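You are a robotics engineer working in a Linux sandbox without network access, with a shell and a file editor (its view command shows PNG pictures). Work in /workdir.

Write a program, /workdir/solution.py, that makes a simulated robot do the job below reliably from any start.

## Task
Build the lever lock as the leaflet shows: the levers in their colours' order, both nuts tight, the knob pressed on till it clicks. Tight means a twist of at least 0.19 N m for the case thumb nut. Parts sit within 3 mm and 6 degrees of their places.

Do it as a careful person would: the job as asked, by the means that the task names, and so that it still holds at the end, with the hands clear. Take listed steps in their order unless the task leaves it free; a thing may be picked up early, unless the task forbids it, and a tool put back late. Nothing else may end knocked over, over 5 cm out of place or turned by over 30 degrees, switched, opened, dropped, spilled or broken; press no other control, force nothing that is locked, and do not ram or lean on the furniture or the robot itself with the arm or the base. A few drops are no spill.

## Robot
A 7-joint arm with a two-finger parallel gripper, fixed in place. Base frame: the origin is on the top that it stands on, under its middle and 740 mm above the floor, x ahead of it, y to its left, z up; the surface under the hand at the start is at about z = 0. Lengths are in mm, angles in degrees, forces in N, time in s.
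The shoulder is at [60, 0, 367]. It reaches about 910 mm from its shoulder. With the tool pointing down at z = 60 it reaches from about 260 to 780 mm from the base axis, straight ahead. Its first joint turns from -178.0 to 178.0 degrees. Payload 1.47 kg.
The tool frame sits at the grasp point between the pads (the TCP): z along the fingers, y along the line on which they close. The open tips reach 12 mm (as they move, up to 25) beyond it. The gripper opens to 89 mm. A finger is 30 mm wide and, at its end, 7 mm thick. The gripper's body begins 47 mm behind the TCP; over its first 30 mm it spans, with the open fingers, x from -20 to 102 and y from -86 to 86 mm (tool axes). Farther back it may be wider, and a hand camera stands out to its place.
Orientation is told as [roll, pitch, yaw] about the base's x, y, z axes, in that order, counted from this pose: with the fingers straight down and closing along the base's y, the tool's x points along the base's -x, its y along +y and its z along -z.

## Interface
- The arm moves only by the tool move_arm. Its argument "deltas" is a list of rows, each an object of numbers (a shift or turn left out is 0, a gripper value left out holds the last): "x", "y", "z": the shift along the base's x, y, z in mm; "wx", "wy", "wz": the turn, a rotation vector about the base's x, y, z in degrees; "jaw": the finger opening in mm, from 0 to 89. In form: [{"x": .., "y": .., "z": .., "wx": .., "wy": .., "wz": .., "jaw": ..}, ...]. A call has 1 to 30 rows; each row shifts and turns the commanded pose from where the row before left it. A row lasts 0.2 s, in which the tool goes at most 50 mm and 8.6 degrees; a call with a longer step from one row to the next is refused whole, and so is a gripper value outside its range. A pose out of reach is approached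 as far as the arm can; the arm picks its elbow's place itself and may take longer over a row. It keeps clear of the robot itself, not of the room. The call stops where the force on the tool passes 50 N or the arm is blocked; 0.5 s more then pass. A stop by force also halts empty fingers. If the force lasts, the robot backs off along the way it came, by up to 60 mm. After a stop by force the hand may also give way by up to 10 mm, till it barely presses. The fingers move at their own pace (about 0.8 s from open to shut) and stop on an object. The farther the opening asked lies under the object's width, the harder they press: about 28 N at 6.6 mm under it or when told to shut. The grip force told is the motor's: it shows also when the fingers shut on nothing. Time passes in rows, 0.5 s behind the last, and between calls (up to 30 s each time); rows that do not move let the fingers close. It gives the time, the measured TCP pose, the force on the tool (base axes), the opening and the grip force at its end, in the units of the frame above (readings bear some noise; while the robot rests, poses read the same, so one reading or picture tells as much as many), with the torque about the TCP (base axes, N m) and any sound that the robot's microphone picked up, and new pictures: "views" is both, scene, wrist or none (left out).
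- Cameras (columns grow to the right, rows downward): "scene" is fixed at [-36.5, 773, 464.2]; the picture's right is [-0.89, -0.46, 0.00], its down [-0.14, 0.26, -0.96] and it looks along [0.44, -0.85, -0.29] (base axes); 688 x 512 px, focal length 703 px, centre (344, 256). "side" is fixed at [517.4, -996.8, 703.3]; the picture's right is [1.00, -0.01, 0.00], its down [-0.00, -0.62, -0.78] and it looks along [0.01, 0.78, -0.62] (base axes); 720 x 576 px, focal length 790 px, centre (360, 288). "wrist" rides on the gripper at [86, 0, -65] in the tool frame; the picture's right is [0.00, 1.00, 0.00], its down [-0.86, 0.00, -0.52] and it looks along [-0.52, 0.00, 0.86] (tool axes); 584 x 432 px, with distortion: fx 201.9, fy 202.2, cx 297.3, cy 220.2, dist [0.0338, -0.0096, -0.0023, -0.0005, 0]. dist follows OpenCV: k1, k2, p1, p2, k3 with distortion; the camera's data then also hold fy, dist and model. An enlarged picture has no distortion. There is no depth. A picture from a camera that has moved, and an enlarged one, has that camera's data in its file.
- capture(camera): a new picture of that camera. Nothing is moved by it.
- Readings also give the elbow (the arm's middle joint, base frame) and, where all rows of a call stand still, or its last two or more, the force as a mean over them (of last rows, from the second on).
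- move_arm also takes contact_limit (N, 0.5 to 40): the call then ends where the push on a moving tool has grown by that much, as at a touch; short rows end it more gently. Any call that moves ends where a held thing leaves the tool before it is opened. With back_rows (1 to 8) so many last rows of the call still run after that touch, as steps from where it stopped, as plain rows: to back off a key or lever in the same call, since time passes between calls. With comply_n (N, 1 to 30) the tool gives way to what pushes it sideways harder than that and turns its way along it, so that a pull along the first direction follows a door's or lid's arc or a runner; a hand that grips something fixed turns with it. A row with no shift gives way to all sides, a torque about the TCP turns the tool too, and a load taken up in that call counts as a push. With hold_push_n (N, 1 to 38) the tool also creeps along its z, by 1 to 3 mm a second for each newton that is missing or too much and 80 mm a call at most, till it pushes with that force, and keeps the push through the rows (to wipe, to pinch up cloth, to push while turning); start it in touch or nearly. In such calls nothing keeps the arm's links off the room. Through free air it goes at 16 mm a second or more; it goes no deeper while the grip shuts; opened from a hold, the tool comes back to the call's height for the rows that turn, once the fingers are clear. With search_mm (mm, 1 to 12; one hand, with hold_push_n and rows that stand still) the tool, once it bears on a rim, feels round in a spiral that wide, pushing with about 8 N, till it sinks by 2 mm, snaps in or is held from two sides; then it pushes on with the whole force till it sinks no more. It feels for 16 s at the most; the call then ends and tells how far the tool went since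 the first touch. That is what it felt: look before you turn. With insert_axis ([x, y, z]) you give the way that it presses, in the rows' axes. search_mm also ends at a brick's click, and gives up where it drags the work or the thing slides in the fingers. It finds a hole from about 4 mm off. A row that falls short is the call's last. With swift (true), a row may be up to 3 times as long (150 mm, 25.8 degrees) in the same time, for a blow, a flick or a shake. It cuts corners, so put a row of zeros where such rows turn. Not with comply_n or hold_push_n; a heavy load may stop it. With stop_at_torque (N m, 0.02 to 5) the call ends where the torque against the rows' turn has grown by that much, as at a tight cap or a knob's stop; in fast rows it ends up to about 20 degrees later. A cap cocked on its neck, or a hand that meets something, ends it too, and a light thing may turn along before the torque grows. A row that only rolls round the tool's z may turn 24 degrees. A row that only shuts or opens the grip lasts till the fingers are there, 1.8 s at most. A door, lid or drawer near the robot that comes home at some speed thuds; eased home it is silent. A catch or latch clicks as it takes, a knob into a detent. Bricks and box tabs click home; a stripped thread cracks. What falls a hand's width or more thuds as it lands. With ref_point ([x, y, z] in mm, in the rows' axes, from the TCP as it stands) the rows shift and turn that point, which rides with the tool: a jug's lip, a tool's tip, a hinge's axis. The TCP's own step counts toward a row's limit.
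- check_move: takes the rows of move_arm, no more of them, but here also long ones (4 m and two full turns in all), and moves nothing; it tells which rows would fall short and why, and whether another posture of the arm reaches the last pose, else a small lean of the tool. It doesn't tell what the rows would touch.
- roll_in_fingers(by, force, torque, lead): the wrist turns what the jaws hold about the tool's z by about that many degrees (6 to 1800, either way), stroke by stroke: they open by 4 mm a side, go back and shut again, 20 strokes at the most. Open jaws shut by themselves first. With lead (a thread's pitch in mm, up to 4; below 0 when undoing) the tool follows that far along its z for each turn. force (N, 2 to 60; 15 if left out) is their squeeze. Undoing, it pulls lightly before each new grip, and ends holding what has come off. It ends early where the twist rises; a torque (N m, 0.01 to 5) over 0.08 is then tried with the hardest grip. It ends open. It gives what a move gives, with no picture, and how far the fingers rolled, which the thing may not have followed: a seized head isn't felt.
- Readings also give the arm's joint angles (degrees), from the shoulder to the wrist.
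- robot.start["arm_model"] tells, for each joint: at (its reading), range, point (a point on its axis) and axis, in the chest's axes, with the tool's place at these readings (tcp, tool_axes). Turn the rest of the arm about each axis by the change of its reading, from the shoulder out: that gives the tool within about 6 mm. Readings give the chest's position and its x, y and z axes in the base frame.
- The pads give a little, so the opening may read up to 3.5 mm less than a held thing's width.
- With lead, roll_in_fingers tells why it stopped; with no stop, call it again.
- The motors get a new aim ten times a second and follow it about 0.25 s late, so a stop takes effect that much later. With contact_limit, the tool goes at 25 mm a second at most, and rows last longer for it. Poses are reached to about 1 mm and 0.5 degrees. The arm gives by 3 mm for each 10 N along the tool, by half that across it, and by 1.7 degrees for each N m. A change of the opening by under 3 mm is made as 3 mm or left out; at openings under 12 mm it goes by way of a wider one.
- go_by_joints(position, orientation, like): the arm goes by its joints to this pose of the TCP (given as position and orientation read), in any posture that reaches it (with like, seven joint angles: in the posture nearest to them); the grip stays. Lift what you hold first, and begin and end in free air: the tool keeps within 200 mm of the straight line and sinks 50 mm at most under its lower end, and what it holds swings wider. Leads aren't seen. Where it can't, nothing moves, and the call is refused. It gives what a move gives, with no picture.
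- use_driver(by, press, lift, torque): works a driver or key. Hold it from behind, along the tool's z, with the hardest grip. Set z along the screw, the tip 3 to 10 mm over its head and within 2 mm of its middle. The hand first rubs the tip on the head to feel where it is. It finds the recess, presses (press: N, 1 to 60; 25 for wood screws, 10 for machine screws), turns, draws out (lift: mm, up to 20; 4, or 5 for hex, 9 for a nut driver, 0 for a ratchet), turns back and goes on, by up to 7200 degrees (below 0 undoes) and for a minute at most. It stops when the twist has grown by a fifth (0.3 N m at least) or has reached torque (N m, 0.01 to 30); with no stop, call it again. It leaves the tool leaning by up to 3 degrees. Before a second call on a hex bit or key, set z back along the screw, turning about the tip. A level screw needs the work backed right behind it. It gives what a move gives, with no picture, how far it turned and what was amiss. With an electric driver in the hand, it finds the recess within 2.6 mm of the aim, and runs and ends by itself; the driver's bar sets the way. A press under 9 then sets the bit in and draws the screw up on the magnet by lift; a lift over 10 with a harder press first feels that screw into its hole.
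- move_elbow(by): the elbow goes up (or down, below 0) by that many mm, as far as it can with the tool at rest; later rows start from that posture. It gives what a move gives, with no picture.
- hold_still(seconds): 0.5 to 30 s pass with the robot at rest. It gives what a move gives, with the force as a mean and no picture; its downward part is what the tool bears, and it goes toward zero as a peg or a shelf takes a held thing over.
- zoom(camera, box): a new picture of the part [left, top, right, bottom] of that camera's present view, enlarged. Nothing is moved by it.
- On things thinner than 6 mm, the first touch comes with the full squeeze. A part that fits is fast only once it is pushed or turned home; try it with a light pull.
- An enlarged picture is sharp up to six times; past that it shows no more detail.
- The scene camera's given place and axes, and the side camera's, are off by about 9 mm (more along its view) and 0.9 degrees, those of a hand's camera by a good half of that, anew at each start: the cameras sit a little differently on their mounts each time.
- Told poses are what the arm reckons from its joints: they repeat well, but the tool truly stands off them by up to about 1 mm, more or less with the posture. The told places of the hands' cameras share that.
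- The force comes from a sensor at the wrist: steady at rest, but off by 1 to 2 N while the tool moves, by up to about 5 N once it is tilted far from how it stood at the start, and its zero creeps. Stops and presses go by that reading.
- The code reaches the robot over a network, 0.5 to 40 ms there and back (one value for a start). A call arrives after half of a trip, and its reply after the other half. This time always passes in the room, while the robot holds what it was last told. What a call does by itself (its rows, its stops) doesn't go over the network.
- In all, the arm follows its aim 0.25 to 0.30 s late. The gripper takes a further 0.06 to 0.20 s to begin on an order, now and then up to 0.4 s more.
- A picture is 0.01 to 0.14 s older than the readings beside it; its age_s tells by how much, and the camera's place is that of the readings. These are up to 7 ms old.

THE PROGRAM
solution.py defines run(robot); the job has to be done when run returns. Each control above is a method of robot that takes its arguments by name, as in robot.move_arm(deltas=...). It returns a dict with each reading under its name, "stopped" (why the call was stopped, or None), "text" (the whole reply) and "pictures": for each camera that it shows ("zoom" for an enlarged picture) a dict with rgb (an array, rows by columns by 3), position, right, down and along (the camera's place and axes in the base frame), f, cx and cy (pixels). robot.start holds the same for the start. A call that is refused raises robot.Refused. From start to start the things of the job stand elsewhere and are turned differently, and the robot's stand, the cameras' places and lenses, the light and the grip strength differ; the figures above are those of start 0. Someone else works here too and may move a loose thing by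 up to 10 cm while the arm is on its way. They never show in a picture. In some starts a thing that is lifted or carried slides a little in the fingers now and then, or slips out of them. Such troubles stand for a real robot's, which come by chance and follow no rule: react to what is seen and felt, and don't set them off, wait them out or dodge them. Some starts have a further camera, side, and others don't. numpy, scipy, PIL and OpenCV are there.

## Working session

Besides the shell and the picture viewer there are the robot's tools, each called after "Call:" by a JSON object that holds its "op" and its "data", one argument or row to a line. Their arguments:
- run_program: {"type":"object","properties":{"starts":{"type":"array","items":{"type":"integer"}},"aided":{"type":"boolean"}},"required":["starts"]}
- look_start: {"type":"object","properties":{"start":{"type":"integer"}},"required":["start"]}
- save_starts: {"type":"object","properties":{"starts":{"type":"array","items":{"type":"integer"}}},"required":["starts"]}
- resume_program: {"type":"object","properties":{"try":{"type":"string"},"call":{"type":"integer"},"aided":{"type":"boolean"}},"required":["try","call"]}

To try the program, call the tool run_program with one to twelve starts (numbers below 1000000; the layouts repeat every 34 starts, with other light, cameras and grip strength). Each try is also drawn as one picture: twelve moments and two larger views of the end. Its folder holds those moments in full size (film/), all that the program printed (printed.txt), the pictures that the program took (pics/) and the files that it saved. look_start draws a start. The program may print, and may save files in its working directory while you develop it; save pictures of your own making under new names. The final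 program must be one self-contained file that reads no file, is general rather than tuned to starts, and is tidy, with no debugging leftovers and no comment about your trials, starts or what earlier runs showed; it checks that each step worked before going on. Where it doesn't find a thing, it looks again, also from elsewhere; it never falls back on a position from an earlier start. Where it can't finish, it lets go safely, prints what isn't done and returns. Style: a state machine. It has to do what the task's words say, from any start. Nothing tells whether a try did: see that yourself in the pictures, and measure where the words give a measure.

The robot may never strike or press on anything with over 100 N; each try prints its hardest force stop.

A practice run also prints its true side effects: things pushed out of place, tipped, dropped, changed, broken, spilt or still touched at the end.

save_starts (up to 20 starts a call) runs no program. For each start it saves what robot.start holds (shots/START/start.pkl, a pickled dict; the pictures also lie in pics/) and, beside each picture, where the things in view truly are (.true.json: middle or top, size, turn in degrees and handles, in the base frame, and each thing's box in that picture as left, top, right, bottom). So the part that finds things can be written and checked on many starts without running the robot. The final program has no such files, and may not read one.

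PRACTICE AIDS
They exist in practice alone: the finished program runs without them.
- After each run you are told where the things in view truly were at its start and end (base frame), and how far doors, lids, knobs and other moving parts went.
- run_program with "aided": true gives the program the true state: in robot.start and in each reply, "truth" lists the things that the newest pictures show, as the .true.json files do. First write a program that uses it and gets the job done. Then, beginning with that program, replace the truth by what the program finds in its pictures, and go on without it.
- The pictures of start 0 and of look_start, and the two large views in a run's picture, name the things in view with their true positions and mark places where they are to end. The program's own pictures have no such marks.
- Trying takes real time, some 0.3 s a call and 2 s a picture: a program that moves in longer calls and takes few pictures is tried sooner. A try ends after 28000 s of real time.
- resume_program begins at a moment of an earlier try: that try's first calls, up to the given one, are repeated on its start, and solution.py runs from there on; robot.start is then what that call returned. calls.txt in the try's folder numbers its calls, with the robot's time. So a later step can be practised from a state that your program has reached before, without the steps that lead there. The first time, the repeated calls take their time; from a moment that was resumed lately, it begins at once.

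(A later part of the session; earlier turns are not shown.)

Call:
{"op": "run_program", "data": {
  "starts": [36,38,39,45,51,52,54,58]
}}

```text
start 36: the program ran to its end; ended at 1032 s after 738 calls; force stops 0; side effects: none; picture: runs/033_start36/film.png
truly, at the start (base frame, mm): dead bolt middle [312.0, 135.0, 31.0], turned 68.0 degrees; red lock lever middle [213.0, 268.0, 21.0], turned 0.0 degrees; yellow lock lever middle [213.0, 152.0, 21.0], turned 0.0 degrees; green lock lever middle [213.0, 326.0, 21.0], turned 0.0 degrees; blue lock lever middle [213.0, 94.0, 21.0], turned 0.0 degrees; white lock lever middle [213.0, 210.0, 21.0], turned 0.0 degrees; key curtain middle [630.0, 145.0, 23.0], turned 0.0 degrees; latch follower middle [768.0, 79.0, 25.0], turned -164.0 degrees; latch bolt middle [328.0, 334.0, 20.0], turned 177.0 degrees; bolt keep middle [677.0, 48.0, 24.0], turned 68.0 degrees; clear lock cover middle [702.0, 285.0, 27.0], turned 0.0 degrees; knob spindle middle [510.0, 95.0, 41.0], turned 0.0 degrees; bit key middle [575.0, 95.0, 53.0], turned 0.0 degrees; case thumb nut middle [414.0, 12.0, 7.0], turned 81.0 degrees; case thumb nut middle [503.0, -36.0, 7.0], turned 9.0 degrees; door knob middle [750.0, 160.0, 33.0], turned 0.0 degrees
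truly, at the end (base frame, mm): dead bolt middle [492.0, 191.0, 46.0], turned 0.0 degrees; red lock lever middle [469.0, 191.0, 38.0], turned -1.0 degrees; yellow lock lever middle [469.0, 191.0, 41.0], turned 0.0 degrees; green lock lever middle [469.0, 190.0, 44.0], turned 0.0 degrees; blue lock lever middle [469.0, 191.0, 47.0], turned 0.0 degrees; white lock lever middle [469.0, 191.0, 50.0], turned 0.0 degrees; key curtain middle [478.0, 218.0, 45.0], turned -1.0 degrees; latch follower middle [422.0, 240.0, 47.0], turned -2.0 degrees; latch bolt middle [497.0, 249.0, 42.0], turned 0.0 degrees; bolt keep middle [556.0, 215.0, 45.0], turned 0.0 degrees; clear lock cover middle [464.0, 215.0, 68.0], turned 0.0 degrees; knob spindle middle [422.0, 248.0, 62.0], turned -4.0 degrees; bit key middle [478.0, 219.0, 75.0], turned -1.0 degrees; case thumb nut middle [406.0, 185.0, 72.0], turned -122.0 degrees; case thumb nut middle [516.0, 220.0, 72.0], turned 172.0 degrees; door knob middle [422.0, 248.0, 90.0], turned 30.0 degrees
Trouble: the red lever slipped
kit [463.6 215.1 -0.1] 0.0
The lock is built.

start 38: the program ran to its end; ended at 1052 s after 755 calls; force stops 0; side effects: none; picture: runs/033_start38/film.png
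truly, at the start (base frame, mm): dead bolt middle [387.0, -129.0, 31.0], turned 45.0 degrees; red lock lever middle [411.0, 39.0, 21.0], turned -45.0 degrees; yellow lock lever middle [329.0, -43.0, 21.0], turned -45.0 degrees; green lock lever middle [452.0, 80.0, 21.0], turned -45.0 degrees; blue lock lever middle [288.0, -84.0, 21.0], turned -45.0 degrees; white lock lever middle [370.0, -2.0, 21.0], turned -45.0 degrees; key curtain middle [619.0, -343.0, 23.0], turned -45.0 degrees; latch follower middle [681.0, -486.0, 25.0], turned -124.0 degrees; latch bolt middle [605.0, -66.0, 20.0], turned -21.0 degrees; bolt keep middle [567.0, -466.0, 22.0], turned 90.0 degrees; clear lock cover middle [769.0, -295.0, 27.0], turned -45.0 degrees; knob spindle middle [499.0, -293.0, 41.0], turned -45.0 degrees; bit key middle [544.0, -339.0, 53.0], turned -45.0 degrees; case thumb nut middle [385.0, -305.0, 7.0], turned -136.0 degrees; case thumb nut middle [397.0, -255.0, 9.0], turned -69.0 degrees; door knob middle [714.0, -417.0, 33.0], turned -45.0 degrees
truly, at the end (base frame, mm): dead bolt middle [553.0, -213.0, 46.0], turned -45.0 degrees; red lock lever middle [537.0, -197.0, 38.0], turned -45.0 degrees; yellow lock lever middle [537.0, -197.0, 41.0], turned -45.0 degrees; green lock lever middle [537.0, -197.0, 44.0], turned -45.0 degrees; blue lock lever middle [537.0, -196.0, 47.0], turned -45.0 degrees; white lock lever middle [537.0, -197.0, 50.0], turned -45.0 degrees; key curtain middle [563.0, -184.0, 45.0], turned -44.0 degrees; latch follower middle [539.0, -129.0, 47.0], turned -46.0 degrees; latch bolt middle [598.0, -176.0, 42.0], turned -45.0 degrees; bolt keep middle [616.0, -241.0, 45.0], turned -45.0 degrees; clear lock cover middle [551.0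, -176.0, 68.0], turned -45.0 degrees; knob spindle middle [546.0, -123.0, 62.0], turned -46.0 degrees; bit key middle [564.0, -184.0, 75.0], turned -43.0 degrees; case thumb nut middle [591.0, -210.0, 72.0], turned 39.0 degrees; case thumb nut middle [488.0, -156.0, 72.0], turned 157.0 degrees; door knob middle [546.0, -123.0, 90.0], turned 11.0 degrees
Trouble: the keep slipped
kit [550.6 -176.0 -0.0] -45.0
The lock is built.

start 39: the program ran to its end; ended at 1057 s after 753 calls; force stops 0; side effects: none; picture: runs/033_start39/film.png
truly, at the start (base frame, mm): dead bolt middle [352.0, -164.0, 31.0], turned 45.0 degrees; red lock lever middle [376.0, 3.0, 21.0], turned -45.0 degrees; yellow lock lever middle [293.0, -79.0, 21.0], turned -45.0 degrees; green lock lever middle [417.0, 45.0, 21.0], turned -45.0 degrees; blue lock lever middle [252.0, -120.0, 21.0], turned -45.0 degrees; white lock lever middle [335.0, -38.0, 21.0], turned -45.0 degrees; key curtain middle [583.0, -378.0, 23.0], turned -45.0 degrees; latch follower middle [582.0, -553.0, 14.0], turned 35.0 degrees; latch bolt middle [460.0, -57.0, 20.0], turned 45.0 degrees; bolt keep middle [464.0, -468.0, 16.0], turned -14.0 degrees; clear lock cover middle [733.0, -330.0, 27.0], turned -45.0 degrees; knob spindle middle [463.0, -329.0, 41.0], turned -45.0 degrees; bit key middle [509.0, -375.0, 53.0], turned -45.0 degrees; case thumb nut middle [310.0, -329.0, 7.0], turned -77.0 degrees; case thumb nut middle [427.0, -355.0, 9.0], turned -29.0 degrees; door knob middle [718.0, -466.0, 33.0], turned 123.0 degrees
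truly, at the end (base frame, mm): dead bolt middle [518.0, -248.0, 46.0], turned -45.0 degrees; red lock lever middle [503.0, -232.0, 38.0], turned -45.0 degrees; yellow lock lever middle [503.0, -232.0, 41.0], turned -45.0 degrees; green lock lever middle [503.0, -232.0, 44.0], turned -45.0 degrees; blue lock lever middle [502.0, -233.0, 47.0], turned -45.0 degrees; white lock lever middle [502.0, -232.0, 50.0], turned -46.0 degrees; key curtain middle [529.0, -219.0, 45.0], turned -44.0 degrees; latch follower middle [505.0, -163.0, 47.0], turned -45.0 degrees; latch bolt middle [563.0, -211.0, 42.0], turned -45.0 degrees; bolt keep middle [581.0, -276.0, 45.0], turned -45.0 degrees; clear lock cover middle [516.0, -212.0, 68.0], turned -45.0 degrees; knob spindle middle [511.0, -158.0, 63.0], turned -45.0 degrees; bit key middle [528.0, -219.0, 75.0], turned -44.0 degrees; case thumb nut middle [556.0, -245.0, 72.0], turned 63.0 degrees; case thumb nut middle [454.0, -192.0, 72.0], turned -140.0 degrees; door knob middle [511.0, -158.0, 90.0], turned -75.0 degrees
kit [515.9 -211.6 -0.1] -44.9
The lock is built.

start 45: the program ran to its end; ended at 1082 s after 771 calls; force stops 0; side effects: none; picture: runs/033_start45/film.png
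truly, at the start (base frame, mm): dead bolt middle [314.0, -123.0, 29.0], turned 3.0 degrees; red lock lever middle [340.0, 39.0, 21.0], turned -45.0 degrees; yellow lock lever middle [258.0, -43.0, 21.0], turned -45.0 degrees; green lock lever middle [381.0, 80.0, 21.0], turned -45.0 degrees; blue lock lever middle [217.0, -84.0, 21.0], turned -45.0 degrees; white lock lever middle [299.0, -2.0, 21.0], turned -45.0 degrees; key curtain middle [548.0, -343.0, 23.0], turned -45.0 degrees; latch follower middle [603.0, -511.0, 25.0], turned -36.0 degrees; latch bolt middle [424.0, -21.0, 20.0], turned 45.0 degrees; bolt keep middle [540.0, -415.0, 27.0], turned 45.0 degrees; clear lock cover middle [698.0, -295.0, 27.0], turned -45.0 degrees; knob spindle middle [428.0, -293.0, 41.0], turned -45.0 degrees; bit key middle [474.0, -339.0, 53.0], turned -45.0 degrees; case thumb nut middle [272.0, -255.0, 7.0], turned 52.0 degrees; case thumb nut middle [305.0, -318.0, 7.0], turned -140.0 degrees; door knob middle [643.0, -417.0, 33.0], turned -45.0 degrees
truly, at the end (base frame, mm): dead bolt middle [483.0, -212.0, 46.0], turned -45.0 degrees; red lock lever middle [467.0, -196.0, 38.0], turned -45.0 degrees; yellow lock lever middle [467.0, -197.0, 41.0], turned -46.0 degrees; green lock lever middle [467.0, -196.0, 44.0], turned -46.0 degrees; blue lock lever middle [467.0, -196.0, 47.0], turned -45.0 degrees; white lock lever middle [467.0, -196.0, 50.0], turned -45.0 degrees; key curtain middle [493.0, -183.0, 45.0], turned -44.0 degrees; latch follower middle [469.0, -128.0, 47.0], turned -45.0 degrees; latch bolt middle [528.0, -176.0, 42.0], turned -46.0 degrees; bolt keep middle [546.0, -241.0, 45.0], turned -45.0 degrees; clear lock cover middle [480.0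, -175.0, 68.0], turned -45.0 degrees; knob spindle middle [475.0, -122.0, 62.0], turned -45.0 degrees; bit key middle [493.0, -183.0, 75.0], turned -47.0 degrees; case thumb nut middle [521.0, -209.0, 72.0], turned -148.0 degrees; case thumb nut middle [418.0, -156.0, 72.0], turned 0.0 degrees; door knob middle [475.0, -122.0, 90.0], turned -75.0 degrees
Trouble: the second nut slipped
kit [480.8 -176.0 -0.0] -45.0
The lock is built.

start 51: the program ran to its end; ended at 1043 s after 744 calls; force stops 0; side effects: none; picture: runs/033_start51/film.png
truly, at the start (base frame, mm): dead bolt middle [281.0, -93.0, 31.0], turned 45.0 degrees; red lock lever middle [305.0, 74.0, 21.0], turned -45.0 degrees; yellow lock lever middle [223.0, -8.0, 21.0], turned -45.0 degrees; green lock lever middle [346.0, 115.0, 21.0], turned -45.0 degrees; blue lock lever middle [182.0, -49.0, 21.0], turned -45.0 degrees; white lock lever middle [264.0, 33.0, 21.0], turned -45.0 degrees; key curtain middle [513.0, -308.0, 23.0], turned -45.0 degrees; latch follower middle [548.0, -350.0, 25.0], turned -45.0 degrees; latch bolt middle [374.0, 8.0, 20.0], turned 28.0 degrees; bolt keep middle [383.0, -342.0, 16.0], turned -119.0 degrees; clear lock cover middle [663.0, -260.0, 27.0], turned -45.0 degrees; knob spindle middle [392.0, -258.0, 41.0], turned -45.0 degrees; bit key middle [438.0, -304.0, 53.0], turned -45.0 degrees; case thumb nut middle [309.0, -239.0, 9.0], turned -12.0 degrees; case thumb nut middle [216.0, -267.0, 7.0], turned -98.0 degrees; door knob middle [608.0, -382.0, 33.0], turned -45.0 degrees
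truly, at the end (base frame, mm): dead bolt middle [448.0, -177.0, 46.0], turned -45.0 degrees; red lock lever middle [432.0, -161.0, 38.0], turned -44.0 degrees; yellow lock lever middle [432.0, -161.0, 41.0], turned -45.0 degrees; green lock lever middle [432.0, -161.0, 44.0], turned -45.0 degrees; blue lock lever middle [432.0, -161.0, 47.0], turned -45.0 degrees; white lock lever middle [432.0, -161.0, 50.0], turned -45.0 degrees; key curtain middle [458.0, -147.0, 45.0], turned -44.0 degrees; latch follower middle [434.0, -93.0, 47.0], turned -45.0 degrees; latch bolt middle [493.0, -140.0, 42.0], turned -45.0 degrees; bolt keep middle [510.0, -206.0, 45.0], turned -45.0 degrees; clear lock cover middle [445.0, -140.0, 68.0], turned -45.0 degrees; knob spindle middle [440.0, -87.0, 62.0], turned -45.0 degrees; bit key middle [458.0, -147.0, 75.0], turned -45.0 degrees; case thumb nut middle [383.0, -120.0, 72.0], turned -116.0 degrees; case thumb nut middle [486.0, -173.0, 72.0], turned 69.0 degrees; door knob middle [440.0, -87.0, 90.0], turned -23.0 degrees
kit [445.5 -140.3 -0.0] -45.1
The lock is built.

start 52: the program ran to its end; ended at 1221 s after 872 calls; force stops 0; side effects: none; picture: runs/033_start52/film.png
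truly, at the start (base frame, mm): dead bolt middle [281.0, -93.0, 31.0], turned 45.0 degrees; red lock lever middle [305.0, 74.0, 21.0], turned -45.0 degrees; yellow lock lever middle [223.0, -8.0, 21.0], turned -45.0 degrees; green lock lever middle [346.0, 115.0, 21.0], turned -45.0 degrees; blue lock lever middle [182.0, -49.0, 21.0], turned -45.0 degrees; white lock lever middle [264.0, 33.0, 21.0], turned -45.0 degrees; key curtain middle [646.0, -447.0, 9.0], turned -136.0 degrees; latch follower middle [593.0, -460.0, 25.0], turned 79.0 degrees; latch bolt middle [422.0, 21.0, 20.0], turned 63.0 degrees; bolt keep middle [489.0, -449.0, 16.0], turned 57.0 degrees; clear lock cover middle [663.0, -260.0, 27.0], turned -45.0 degrees; knob spindle middle [392.0, -258.0, 41.0], turned -45.0 degrees; bit key middle [438.0, -304.0, 53.0], turned -45.0 degrees; case thumb nut middle [232.0, -241.0, 7.0], turned 3.0 degrees; case thumb nut middle [356.0, -358.0, 7.0], turned 151.0 degrees; door knob middle [608.0, -382.0, 33.0], turned -45.0 degrees
truly, at the end (base frame, mm): dead bolt middle [448.0, -178.0, 46.0], turned -45.0 degrees; red lock lever middle [431.0, -162.0, 38.0], turned -45.0 degrees; yellow lock lever middle [431.0, -162.0, 41.0], turned -45.0 degrees; green lock lever middle [431.0, -162.0, 44.0], turned -45.0 degrees; blue lock lever middle [431.0, -162.0, 47.0], turned -45.0 degrees; white lock lever middle [431.0, -162.0, 50.0], turned -45.0 degrees; key curtain middle [458.0, -148.0, 45.0], turned -44.0 degrees; latch follower middle [434.0, -94.0, 47.0], turned -45.0 degrees; latch bolt middle [492.0, -141.0, 42.0], turned -45.0 degrees; bolt keep middle [510.0, -206.0, 45.0], turned -45.0 degrees; clear lock cover middle [445.0, -142.0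, 68.0], turned -45.0 degrees; knob spindle middle [440.0, -88.0, 62.0], turned -44.0 degrees; bit key middle [458.0, -148.0, 75.0], turned -45.0 degrees; case thumb nut middle [485.0, -175.0, 72.0], turned 179.0 degrees; case thumb nut middle [382.0, -122.0, 72.0], turned -27.0 degrees; door knob middle [440.0, -88.0, 90.0], turned -15.0 degrees
Trouble: the second nut slipped
kit [444.9 -141.4 -0.1] -44.8
The lock is built.

start 54: the program ran to its end; ended at 1492 s after 1166 calls; force stops 0; side effects: none; picture: runs/033_start54/film.png
truly, at the start (base frame, mm): dead bolt middle [265.0, 183.0, 31.0], turned 90.0 degrees; red lock lever middle [163.0, 318.0, 21.0], turned 0.0 degrees; yellow lock lever middle [163.0, 202.0, 21.0], turned 0.0 degrees; green lock lever middle [163.0, 376.0, 21.0], turned 0.0 degrees; blue lock lever middle [163.0, 144.0, 21.0], turned 0.0 degrees; white lock lever middle [163.0, 260.0, 21.0], turned 0.0 degrees; key curtain middle [722.0, 84.0, 9.0], turned 0.0 degrees; latch follower middle [635.0, 190.0, 25.0], turned 0.0 degrees; latch bolt middle [265.0, 335.0, 20.0], turned 90.0 degrees; bolt keep middle [572.0, 58.0, 16.0], turned 62.0 degrees; clear lock cover middle [652.0, 335.0, 27.0], turned 0.0 degrees; knob spindle middle [460.0, 145.0, 41.0], turned 0.0 degrees; bit key middle [525.0, 145.0, 53.0], turned 0.0 degrees; case thumb nut middle [312.0, 33.0, 7.0], turned -95.0 degrees; case thumb nut middle [364.0, 87.0, 7.0], turned 86.0 degrees; door knob middle [748.0, 224.0, 33.0], turned 117.0 degrees
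truly, at the end (base frame, mm): dead bolt middle [442.0, 241.0, 46.0], turned 0.0 degrees; red lock lever middle [419.0, 241.0, 39.0], turned 0.0 degrees; yellow lock lever middle [419.0, 240.0, 41.0], turned 0.0 degrees; green lock lever middle [419.0, 241.0, 44.0], turned 0.0 degrees; blue lock lever middle [420.0, 240.0, 47.0], turned -2.0 degrees; white lock lever middle [163.0, 260.0, 21.0], turned 0.0 degrees; key curtain middle [722.0, 84.0, 9.0], turned 0.0 degrees; latch follower middle [635.0, 190.0, 25.0], turned 0.0 degrees; latch bolt middle [239.0, 350.0, 20.0], turned 90.0 degrees; bolt keep middle [572.0, 58.0, 16.0], turned 62.0 degrees; clear lock cover middle [652.0, 335.0, 27.0], turned 0.0 degrees; knob spindle middle [460.0, 145.0, 41.0], turned 0.0 degrees; bit key middle [525.0, 145.0, 53.0], turned 0.0 degrees; case thumb nut middle [312.0, 33.0, 7.0], turned -95.0 degrees; case thumb nut middle [364.0, 87.0, 7.0], turned 86.0 degrees; door knob middle [748.0, 224.0, 33.0], turned 117.0 degrees
Trouble: the yellow lever has slid too far in the fingers
Trouble: the blue lever has slid too far in the fingers
kit [415.2 265.4 0.0] 0.3
Not done: blue lever, white lever, follower, curtain, latch bolt, keep, cover, first nut, second nut, spindle, knob, key

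start 58: the program ran to its end; ended at 841 s after 665 calls; force stops 0; side effects: none; picture: runs/033_start58/film.png
truly, at the start (base frame, mm): dead bolt middle [265.0, 233.0, 31.0], turned 90.0 degrees; red lock lever middle [163.0, 368.0, 21.0], turned 0.0 degrees; yellow lock lever middle [163.0, 252.0, 21.0], turned 0.0 degrees; green lock lever middle [163.0, 426.0, 21.0], turned 0.0 degrees; blue lock lever middle [163.0, 194.0, 21.0], turned 0.0 degrees; white lock lever middle [163.0, 310.0, 21.0], turned 0.0 degrees; key curtain middle [580.0, 245.0, 23.0], turned 0.0 degrees; latch follower middle [758.0, 205.0, 19.0], turned -124.0 degrees; latch bolt middle [261.0, 414.0, 20.0], turned -138.0 degrees; bolt keep middle [559.0, 106.0, 22.0], turned 150.0 degrees; clear lock cover middle [652.0, 385.0, 27.0], turned 0.0 degrees; knob spindle middle [460.0, 195.0, 41.0], turned 0.0 degrees; bit key middle [525.0, 195.0, 53.0], turned 0.0 degrees; case thumb nut middle [401.0, 204.0, 18.0], turned -73.0 degrees; case thumb nut middle [472.0, 69.0, 7.0], turned -142.0 degrees; door knob middle [700.0, 260.0, 33.0], turned 0.0 degrees
truly, at the end (base frame, mm): dead bolt middle [441.0, 291.0, 46.0], turned 0.0 degrees; red lock lever middle [419.0, 291.0, 39.0], turned -1.0 degrees; yellow lock lever middle [419.0, 291.0, 41.0], turned 0.0 degrees; green lock lever middle [419.0, 291.0, 45.0], turned 0.0 degrees; blue lock lever middle [163.0, 194.0, 21.0], turned 0.0 degrees; white lock lever middle [163.0, 310.0, 21.0], turned 0.0 degrees; key curtain middle [580.0, 245.0, 23.0], turned 0.0 degrees; latch follower middle [758.0, 205.0, 19.0], turned -124.0 degrees; latch bolt middle [261.0, 414.0, 20.0], turned -138.0 degrees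; bolt keep middle [559.0, 106.0, 22.0], turned 150.0 degrees; clear lock cover middle [652.0, 385.0, 27.0], turned 0.0 degrees; knob spindle middle [460.0, 195.0, 41.0], turned 0.0 degrees; bit key middle [525.0, 195.0, 53.0], turned 0.0 degrees; case thumb nut middle [401.0, 204.0, 18.0], turned -73.0 degrees; case thumb nut middle [472.0, 69.0, 7.0], turned -142.0 degrees; door knob middle [700.0, 260.0, 33.0], turned 0.0 degrees
Trouble: the dead bolt slipped
kit [414.1 315.2 -0.0] -0.3
Not done: blue lever, white lever, follower, curtain, latch bolt, keep, cover, first nut, second nut, spindle, knob, key
```

```bash
cd /workdir && dev/S 033; dev/L 033_start54 | sed -n '14,100p' | cut -c1-150
```

```text
033_start36 real 1289 red:ep!128 epi key:epii
033_start38 real 1318 keep:ep!350 epi first :epiit second:epiit
033_start39 real 1313 key:epiepiepi
033_start45 real 1367 latch:epii cover:epii second:ep!527 epit key:epiii
033_start51 real 1269 latch:eepi key:epii
033_start52 real 1443 curtai:epTepTepiiii cover:epiii second:ep!621 epit key:epiiii
033_start54 real 1578 dead:epiii yellow:eeep!241 PSe blue:ep!439 PSSeSeSeeeee
033_start58 real 873 dead:ep!179 epi blue:eeeeeeeeeeee
  kit [-0.33 -0.58 0.17] 
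  F9 seat dead bolt 0.67 seen 227 [-0.1 -0.4 -0.3 0.1 -0.2 0.1] at [27.5 -24.4 45.7] tilt 0.3
  F10 red lever 0.60 seen 542 [-0.2 1.6 0.8 -0.1 -0.1 0.2] at [-251.2 54.6 20.6] tilt 0.0
  plan seat cost 2.6 w28/36 tip [45.0 0.0 -2.3] pick r343 roll 67 lean 9,3  end r454 roll 31 lean 5,8 tilt 0
  F11 hand red lever 0.64 seen 184 [-0.3 0.2 -0.0 -0.0 0.1 -0.4] at [-251.1 55.1 36.8] tilt 0.1
  F12 hand red lever 0.70 seen 184 [-0.0 -0.1 -0.0 0.3 -0.2 0.2] at [4.3 -24.5 89.5] tilt 0.2
  F13 hand red lever 0.69 seen 187 [0.2 0.0 0.1 -0.0 0.0 -0.0] at [5.7 -23.8 64.4] tilt 0.4
  kit [-0.33 -0.19 0.03] 
  F14 seat red lever 0.62 seen 204 [-0.2 0.3 0.1 0.0 -0.2 -0.0] at [4.8 -23.7 38.6] tilt 0.3
  F15 yellow lever 0.37 seen 535 [-0.7 1.5 0.9 -0.0 -0.1 0.3] at [-251.6 -61.8 21.1] tilt 0.1
  F16 yellow lever 0.40 seen 534 [-1.0 0.2 0.4 -0.1 0.1 -0.4] at [-251.5 -61.9 20.9] tilt 0.1
  F17 yellow lever 0.40 seen 535 [-0.7 0.1 -0.3 0.0 0.1 0.2] at [-251.5 -61.8 20.9] tilt 0.1
  plan seat cost 3.4 w28/36 tip [51.0 0.0 -0.3] pick r243 roll 56 lean 8,5  end r459 roll 31 lean 5,8 tilt 0
  F18 hand yellow lever 0.56 seen 133 [4.2 -0.5 11.0 0.1 22.9 -0.5] at [-249.0 -61.6 81.4] tilt 23.3
  F19 hand yellow lever 0.65 seen 126 [1.6 0.1 2.8 0.0 6.1 0.1] at [5.2 -24.4 90.8] tilt 6.1
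  F20 hand yellow lever 0.63 seen 127 [0.2 0.0 0.1 -0.1 0.0 -0.1] at [4.9 -24.6 68.2] tilt 0.3
!! FAILURE the yellow lever has slid too far in the fingers
  F21 yellow lever 0.03 seen 391 [1.2 -1.1 -1.5 -2.2 -1.3 2.2] at [27.3 66.2 31.3] tilt 77.9
  F22 yellow lever 0.35 seen 505 [-0.4 0.0 -0.1 1.2 0.5 0.3] at [5.1 -24.5 41.5] tilt 0.3
  F23 yellow lever 0.14 seen 401 [-1.6 0.4 -0.4 -1.5 -4.6 -1.9] at [-30.4 71.7 22.9] tilt 102.0
== survey yellow lever call 288 real 428 mem 356
  F24 yellow lever 0.61 seen 594 [-0.7 0.8 -0.1 0.1 0.1 0.1] at [-175.0 86.8 20.2] tilt 0.1
  F25 yellow lever 0.63 seen 155 [-1.3 -0.4 -0.1 -0.0 0.1 -1.2] at [45.6 -120.7 40.6] tilt 0.1
  F26 yellow lever 0.36 seen 503 [-0.7 0.4 0.0 0.7 -0.2 -0.0] at [5.3 -24.6 41.4] tilt 0.2
  F27 yellow lever 0.39 seen 463 [-0.3 -0.2 0.4 -2.5 1.2 -0.1] at [5.4 -24.5 41.7] tilt 0.1
  F28 yellow lever 0.62 seen 506 [-0.2 0.0 -0.1 -0.0 -0.1 0.0] at [5.2 -24.5 41.7] tilt 0.2
  kit seen [0.02 0.02 0.27] 
  F29 green lever 0.59 seen 497 [-0.8 0.8 0.4 -0.1 0.0 0.1] at [-250.9 112.5 20.9] tilt 0.0
  plan seat cost 2.9 w28/36 tip [48.0 0.0 -2.3] pick r399 roll 70 lean 9,3  end r456 roll 31 lean 5,8 tilt 0
  F30 hand green lever 0.72 seen 178 [-0.1 -0.2 -0.1 0.1 0.1 -0.2] at [-251.1 112.2 35.8] tilt 0.2
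  F31 hand green lever 0.70 seen 185 [-0.1 -0.0 -0.0 0.2 -0.2 -0.2] at [4.7 -23.7 91.5] tilt 0.3
  F32 hand green lever 0.71 seen 185 [-0.1 0.1 -0.1 -0.0 -0.1 0.1] at [4.5 -23.7 64.6] tilt 0.3
  kit [-0.41 0.09 0.1] 
  F33 seat green lever 0.59 seen 210 [-0.3 0.1 0.1 -0.1 -0.1 0.4] at [4.7 -23.9 44.6] tilt 0.2
  F34 blue lever 0.48 seen 544 [-0.9 1.4 0.8 -0.0 0.0 0.0] at [-251.5 -120.0 20.5] tilt 0.0
  plan seat cost 3.6 w28/36 tip [51.0 0.0 -0.3] pick r197 roll 46 lean 7,6  end r459 roll 31 lean 5,8 tilt 0
  F35 hand blue lever 0.58 seen 134 [4.1 0.1 10.9 -0.4 22.6 -0.5] at [-249.0 -120.7 80.9] tilt 22.5
  F36 hand blue lever 0.66 seen 127 [1.5 -0.1 2.8 -0.0 6.1 0.1] at [4.7 -23.0 90.6] tilt 6.2
  F37 hand blue lever 0.66 seen 127 [-0.1 0.1 -0.1 -0.0 -0.0 -0.0] at [4.4 -24.0 67.9] tilt 0.2
!! FAILURE the blue lever has slid too far in the fingers
  F38 blue lever 0.17 seen 291 [-0.4 -0.6 -0.5 -10.5 2.7 0.7] at [-47.7 68.7 22.8] tilt 90.7
  F39 blue lever 0.10 seen 347 [2.2 0.1 -3.9 -0.5 -2.4 -1.3] at [-21.2 71.8 21.8] tilt 100.9
  F40 blue lever 0.16 seen 394 [2.1 0.3 0.2 -1.6 2.8 1.5] at [-7.8 72.2 24.6] tilt 99.0
  F41 blue lever 0.07 seen 300 [-0.6 -0.6 -7.0 -5.3 -2.4 -0.7] at [15.8 71.4 16.6] tilt 94.8
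== survey blue lever call 493 real 712 mem 484
  F42 blue lever 0.49 seen 256 [0.1 -0.5 -0.7 -0.4 -0.4 33.8] at [334.1 -43.2 32.3] tilt 0.1
  F43 blue lever 0.55 seen 436 [0.1 -0.1 -1.3 -0.1 0.1 0.3] at [238.6 68.2 26.9] tilt 0.1
  F44 blue lever 0.29 seen 270 [0.5 0.8 -4.6 -90.3 7.0 1.4] at [211.0 173.1 11.0] tilt 92.7
  F45 blue lever 0.62 seen 215 [-0.4 -0.3 0.8 -0.3 -129.7 2.0] at [307.5 -183.7 9.3] tilt 90.5
  F46 blue lever 0.50 seen 259 [-0.3 0.9 1.9 0.5 0.2 1.2] at [109.8 -120.4 54.7] tilt 0.2
  F47 blue lever 0.51 seen 159 [-0.1 0.5 0.2 0.4 0.0 3.9] at [45.3 -120.3 40.5] tilt 0.4
  F48 blue lever 0.32 seen 399 [-0.4 1.5 4.8 -5.4 5.3 0.2] at [35.2 74.3 25.8] tilt 89.9
  F49 blue lever 0.34 seen 515 [-0.3 -0.1 0.1 -0.5 0.3 0.4] at [5.4 -24.9 47.7] tilt 1.0
== survey blue lever call 615 real 886 mem 507
  F50 blue lever 0.54 seen 262 [-0.3 0.6 0.9 0.5 -0.0 1.0] at [110.2 -120.6 54.1] tilt 0.1
  F51 blue lever 0.48 seen 160 [-0.9 1.1 -0.7 0.6 0.8 2.3] at [44.8 -120.2 40.3] tilt 0.9
  F52 blue lever 0.58 seen 442 [0.2 0.1 0.1 0.2 -0.0 -0.0] at [238.6 68.8 27.7] tilt 0.1
  F53 blue lever 0.68 seen 244 [-0.6 -0.6 -1.1 0.2 -147.6 -0.1] at [307.5 -183.4 8.5] tilt 89.8
  F54 blue lever 0.57 seen 477 [-1.1 -0.2 -1.4 0.1 0.1 -0.1] at [156.7 -208.4 15.5] tilt 0.1
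  F55 blue lever 0.07 seen 395 [-0.1 -0.4 2.0 1.1 1.0 0.1] at [-38.3 69.1 49.8] tilt 96.3
  F56 blue lever 0.13 seen 423 [-0.1 -0.4 -1.8 1.4 7.4 -2.7] at [-18.3 173.5 32.9] tilt 56.1
  F57 blue lever 0.13 seen 427 [-1.7 -0.8 4.7 -3.2 2.4 2.2] at [68.1 170.2 39.8] tilt 124.7
  F58 blue lever 0.16 seen 313 [-1.2 -0.6 1.9 -1.0 -6.9 3.3] at [-66.3 167.2 34.9] tilt 98.8
  F59 blue lever 0.10 seen 378 [-0.8 0.3 2.2 -1.2 0.4 -1.9] at [-17.4 164.1 38.0] tilt 76.6
== survey blue lever call 769 real 1086 mem 507
  F60 blue lever 0.51 seen 291 [-0.5 0.5 -0.8 0.7 -0.8 1.3] at [110.7 -120.3 52.4] tilt 1.2
  F61 blue lever 0.37 seen 267 [0.5 0.6 0.8 -37.9 0.8 -2.2] at [-48.8 179.0 12.8] tilt 97.0
  F62 blue lever 0.33 seen 496 [-0.6 0.4 0.2 0.9 -1.4 0.3] at [4.7 -25.0 47.3] tilt 1.4
  F63 blue lever 0.14 seen 553 [-0.8 -0.6 4.8 2.6 -8.5 -3.1] at [-77.5 175.0 25.1] tilt 18.1
  F64 blue lever 0.26 seen 500 [-0.2 -0.8 1.9 9.7 -4.1 1.5] at [-88.8 181.4 26.0] tilt 55.3
  F65 blue lever 0.39 seen 435 [2.7 -1.9 4.6 4.3 3.7 0.1] at [-49.9 174.5 33.1] tilt 84.0
  F66 blue lever 0.31 seen 340 [5.8 1.0 -2.0 -1.4 -2.4 -0.2] at [-44.1 175.4 31.2] tilt 82.7
  F67 blue lever 0.31 seen 431 [4.0 1.3 5.3 4.4 -1.4 0.2] at [-166.6 148.1 25.9] tilt 81.8
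  F68 blue lever 0.26 seen 431 [-13.2 3.1 -9.3 -1.8 -19.5 2.3] at [-154.0 177.2 18.7] tilt 82.5
  F69 blue lever 0.34 seen 403 [1.2 1.2 7.3 1.5 5.3 -0.6] at [52.0 184.8 29.9] tilt 89.2
  F70 blue lever 0.33 seen 425 [1.9 0.1 1.5 1.6 -1.5 0.2] at [-73.9 172.7 17.7] tilt 94.0
== survey blue lever call 930 real 1257 mem 507
  F71 blue lever 0.69 seen 471 [0.1 -0.0 -1.8 -0.1 -0.0 -0.1] at [157.0 -208.0 16.4] tilt 0.1
  F72 blue lever 0.61 seen 214 [-0.7 -0.6 0.1 -1.0 10.4 1.5] at [307.6 -183.7 9.3] tilt 91.0
  F73 blue lever 0.57 seen 160 [-0.8 -0.5 0.2 0.4 0.5 1.0] at [45.3 -120.0 40.9] tilt 0.7
  F74 blue lever 0.18 seen 531 [-1.5 1.4 -0.9 3.0 -3.8 -3.2] at [-99.6 177.4 20.0] tilt 36.0
  F75 blue lever 0.40 seen 420 [-2.1 -0.2 -0.1 5.1 11.8 2.9] at [45.6 181.1 30.5] tilt 107.0
  F76 blue lever 0.34 seen 402 [-1.9 -1.3 1.5 -0.6 -9.4 -0.0] at [53.1 184.8 32.3] tilt 91.9
  F77 blue lever 0.34 seen 402 [-0.4 -0.0 -1.1 0.6 -2.5 0.2] at [52.7 184.8 31.2] tilt 91.0
  F78 blue lever 0.31 seen 450 [2.4 0.5 5.1 -6.0 -3.7 1.4] at [68.8 185.4 37.8] tilt 97.5
  F79 blue lever 0.40 seen 223 [2.3 -3.9 -2.1 -3.4 1.5 -0.3] at [171.5 173.4 13.2] tilt 97.8
  F80 blue lever 0.39 seen 227 [5.4 0.1 0.2 1.8 1.2 -0.1] at [176.9 173.5 13.4] tilt 96.1
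```

```bash
cd /workdir && dev/L 033_start58 | sed -n '26,100p' | cut -c1-150; grep -E 'sight|== (seek|survey|inspect)' runs/033_start58/log.txt | tail -32 | cut -c1-160
```

```text
  plan seat cost 2.7 w28/36 tip [45.0 0.0 -2.3] pick r389 roll 71 lean 9,3  end r481 roll 37 lean 6,7 tilt 0
  F20 hand red lever 0.62 seen 192 [-0.3 -0.7 -0.2 0.1 0.1 0.8] at [-251.8 52.2 37.0] tilt 0.2
  F21 hand red lever 0.68 seen 187 [-0.2 -0.0 0.0 0.1 -0.1 -0.5] at [4.7 -24.1 85.1] tilt 0.2
  F22 hand red lever 0.69 seen 186 [-0.1 -0.1 0.1 0.0 -0.1 0.0] at [4.4 -23.6 64.2] tilt 0.3
  kit [0.12 0.3 0.22] 
  F23 seat red lever 0.62 seen 201 [-0.2 0.0 0.2 -0.1 -0.2 -0.5] at [4.8 -24.0 38.7] tilt 0.2
  F24 yellow lever 0.64 seen 546 [-0.1 -0.2 0.1 0.0 0.0 -0.1] at [-250.8 -64.3 21.0] tilt 0.1
  plan seat cost 3.1 w28/36 tip [51.0 0.0 -0.3] pick r285 roll 62 lean 8,4  end r486 roll 37 lean 6,7 tilt 0
  F25 hand yellow lever 0.65 seen 186 [-0.2 -0.4 -0.1 -0.1 0.1 -0.8] at [-250.3 -63.7 34.6] tilt 0.1
  F26 hand yellow lever 0.66 seen 181 [0.5 -0.2 2.2 0.0 4.0 0.3] at [4.8 -24.2 87.1] tilt 3.9
  F27 hand yellow lever 0.69 seen 181 [-0.2 -0.1 -0.1 0.1 -0.1 0.0] at [4.6 -23.7 64.3] tilt 0.2
  kit [0.09 0.26 0.31] 
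  F28 seat yellow lever 0.63 seen 195 [-0.1 -0.2 0.3 -0.0 0.1 -0.1] at [4.9 -24.2 41.8] tilt 0.1
  F29 green lever 0.56 seen 533 [-0.3 -0.7 0.5 -0.0 0.0 -0.4] at [-251.7 109.9 21.2] tilt 0.0
  plan seat cost 2.5 w28/36 tip [51.0 0.0 -3.0] pick r445 roll 73 lean 0,0  end r482 roll 37 lean 0,0 tilt 0
  F30 hand green lever 0.63 seen 198 [-0.1 -0.5 -0.0 -0.1 0.1 -0.4] at [-251.5 110.3 35.8] tilt 0.1
  F31 hand green lever 0.66 seen 198 [-0.0 0.1 0.0 0.1 -0.2 0.2] at [4.5 -24.1 89.5] tilt 0.1
  F32 hand green lever 0.68 seen 198 [-0.1 -0.0 0.0 0.0 -0.0 0.0] at [5.2 -23.7 64.7] tilt 0.1
  kit [0.25 0.32 0.24] 
  F33 seat green lever 0.55 seen 215 [0.1 -0.0 0.2 -0.1 -0.3 -0.3] at [5.1 -24.0 44.7] tilt 0.4
  F34 blue lever 0.32 seen 544 [0.2 0.2 -0.3 -0.0 0.0 0.2] at [-250.2 -121.9 20.6] tilt 0.0
  F35 blue lever 0.33 seen 536 [0.2 -0.1 -0.3 0.0 -0.0 0.5] at [-250.4 -122.2 20.7] tilt 0.0
  F36 blue lever 0.40 seen 515 [0.1 -0.0 -0.5 0.0 -0.0 -0.2] at [-250.4 -122.1 20.5] tilt 0.0
  F37 blue lever 0.32 seen 543 [0.3 0.1 0.1 -0.0 -0.0 0.4] at [-250.2 -121.9 20.6] tilt 0.0
  F38 blue lever 0.33 seen 536 [-0.1 -0.0 -0.2 -0.0 0.0 -0.1] at [-250.6 -122.1 20.7] tilt 0.0
  F39 blue lever 0.42 seen 515 [-0.0 -0.0 -0.5 0.0 0.1 0.0] at [-250.5 -122.0 20.5] tilt 0.0
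  F40 blue lever 0.33 seen 543 [0.2 0.2 0.1 -0.0 -0.0 0.1] at [-250.2 -121.8 20.6] tilt 0.0
  F41 blue lever 0.42 seen 515 [-0.0 -0.0 -0.0 0.0 0.0 -0.4] at [-250.5 -122.0 20.7] tilt 0.0
  F42 blue lever 0.33 seen 543 [0.2 -0.0 -0.3 -0.0 0.0 0.2] at [-250.3 -122.0 20.4] tilt 0.0
  F43 blue lever 0.33 seen 536 [-0.1 0.0 0.1 0.0 0.1 -0.1] at [-250.6 -122.2 20.7] tilt 0.0
  F44 blue lever 0.33 seen 536 [-0.3 -0.1 -0.4 0.0 0.0 0.2] at [-250.6 -122.1 20.8] tilt 0.1
  F45 blue lever 0.42 seen 515 [0.1 -0.1 -0.6 0.0 -0.0 0.0] at [-250.4 -122.0 20.6] tilt 0.0
  F46 blue lever 0.33 seen 544 [0.1 -0.0 0.0 0.0 0.0 0.3] at [-250.3 -122.0 20.6] tilt 0.0
  F47 blue lever 0.33 seen 536 [-0.2 0.0 -0.3 -0.0 0.0 0.1] at [-250.7 -122.1 20.8] tilt 0.1
  F48 blue lever 0.42 seen 515 [0.1 0.0 -0.3 -0.0 0.1 -0.4] at [-250.5 -122.1 20.6] tilt 0.0
  F49 blue lever 0.32 seen 544 [-0.0 0.0 -0.5 -0.0 0.1 0.2] at [-250.4 -122.0 20.6] tilt 0.0
  F50 blue lever 0.33 seen 536 [-0.1 -0.1 -0.0 -0.0 0.0 0.1] at [-250.6 -122.2 20.6] tilt 0.0
  F51 blue lever 0.41 seen 515 [0.1 0.0 -0.1 -0.0 0.0 -0.5] at [-250.5 -122.1 20.6] tilt 0.0
  F52 blue lever 0.34 seen 516 [-0.2 -0.1 -0.3 -0.1 0.1 0.2] at [-250.6 -122.3 21.0] tilt 0.0
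  F53 blue lever 0.42 seen 515 [-0.2 0.1 -0.0 0.0 0.0 -0.6] at [-250.5 -122.0 20.8] tilt 0.0
  F54 blue lever 0.32 seen 544 [0.3 0.2 -0.2 -0.0 -0.0 0.3] at [-250.3 -121.8 20.5] tilt 0.0
== finish blue lever call 664 real 868 mem 361
== seek blue lever call 355 real 508 mem 361
  sight blue lever 0.50@-250,-122 0.42@-250,-122 0.30@-304,-26 0.30@-250,-5 0.28@-202,-156 0.28@-225,-122 0.28@-185,-156 0.27@-304,-33 0.27@-339,-96 0.26@-212,-
== inspect blue lever call 373 real 534 mem 361
== seek blue lever call 379 real 544 mem 361
  sight blue lever 0.46@-250,-122 0.39@-250,-122 0.32@-250,-5 0.31@-225,-151 0.30@-142,-152 0.30@-204,-155 0.29@-184,-152 0.27@-225,-122 0.26@-167,-153
== inspect blue lever call 404 real 583 mem 361
== seek blue lever call 410 real 589 mem 361
  sight blue lever 0.44@-250,-121 0.36@-250,-121 0.31@-262,-159 0.30@-250,-5 0.29@-214,-155 0.28@-169,-155 0.25@-301,-15 0.25@-225,-121
== inspect blue lever call 435 real 627 mem 361
== seek blue lever call 441 real 634 mem 361
  sight blue lever 0.57@-250,-122 0.29@-250,-5
== inspect blue lever call 459 real 643 mem 361
== seek blue lever call 465 real 647 mem 361
  sight blue lever 0.49@-250,-122 0.40@-250,-121 0.31@-214,-156 0.31@-208,-156 0.30@-151,-154 0.30@-279,-227 0.30@-170,-156 0.30@-250,-5 0.29@-131,-156 0.28@-29
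== inspect blue lever call 497 real 693 mem 361
== seek blue lever call 503 real 699 mem 361
  sight blue lever 0.49@-250,-122 0.41@-250,-122 0.29@-250,-5 0.29@-225,-122
== inspect blue lever call 527 real 727 mem 361
== seek blue lever call 534 real 733 mem 361
  sight blue lever 0.63@-250,-122 0.29@-250,-5
== inspect blue lever call 552 real 742 mem 361
== seek blue lever call 558 real 748 mem 361
  sight blue lever 0.49@-250,-122 0.41@-250,-122 0.31@-154,-156 0.31@-171,-156 0.30@-206,-156 0.30@-250,-5 0.30@-217,-156 0.28@-225,-122
== inspect blue lever call 583 real 780 mem 361
== seek blue lever call 590 real 787 mem 361
  sight blue lever 0.63@-250,-122 0.29@-250,-6
== inspect blue lever call 608 real 796 mem 361
== seek blue lever call 615 real 803 mem 361
  sight blue lever 0.47@-250,-122 0.39@-250,-122 0.33@-215,-156 0.30@-250,-5 0.28@-229,-155 0.28@-169,-155 0.27@-186,-155 0.27@-301,-9 0.26@-262,-157
== inspect blue lever call 640 real 839 mem 361
== seek blue lever call 646 real 845 mem 361
  sight blue lever 0.53@-250,-122 0.44@-250,-122 0.39@-336,-99 0.36@-214,-153 0.35@-233,-152 0.34@-155,-154 0.34@-219,-152 0.33@-178,-152 0.32@-251,-152 0.32@-2
```

```bash
cd /workdir; ls; ls dev; wc -l src/*.py; ls tries 2>/dev/null | tail -20
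```

```text
dev
pics
runs
shots
solution.py
src
start0
E
I
J
L
S
a_.py
ba.py
base0.py
build.py
e1.py
e2.py
e3.py
e4.py
ed.py
f1.py
f2.py
f3.py
f4.py
f5.py
f6.py
f7.py
fd2.py
fd3.py
fitdims.py
he_006_start17.npy
he_007_start22.npy
m1.py
m2.py
meas.py
off.py
p1.py
p2.py
p3.py
p4.py
s.png
s2.png
shapes_p.py
sheet.py
show.py
sol.py
t2.py
t3.py
t4.py
t_exp.py
t_flip.py
t_log.py
t_nut.py
t_shelf.py
t_stop.py
t_survey.py
tags.py
truths.py
util.py
w0.pkl
w10.pkl
w13.pkl
w14.pkl
   154 src/a_head.py
   267 src/b_solids.py
   219 src/c_models.py
   160 src/d_vision.py
   236 src/e_arm.py
    56 src/f_world.py
   260 src/g_find.py
   302 src/h_plan.py
   180 src/i_work.py
   426 src/j_job.py
  2260 total
```

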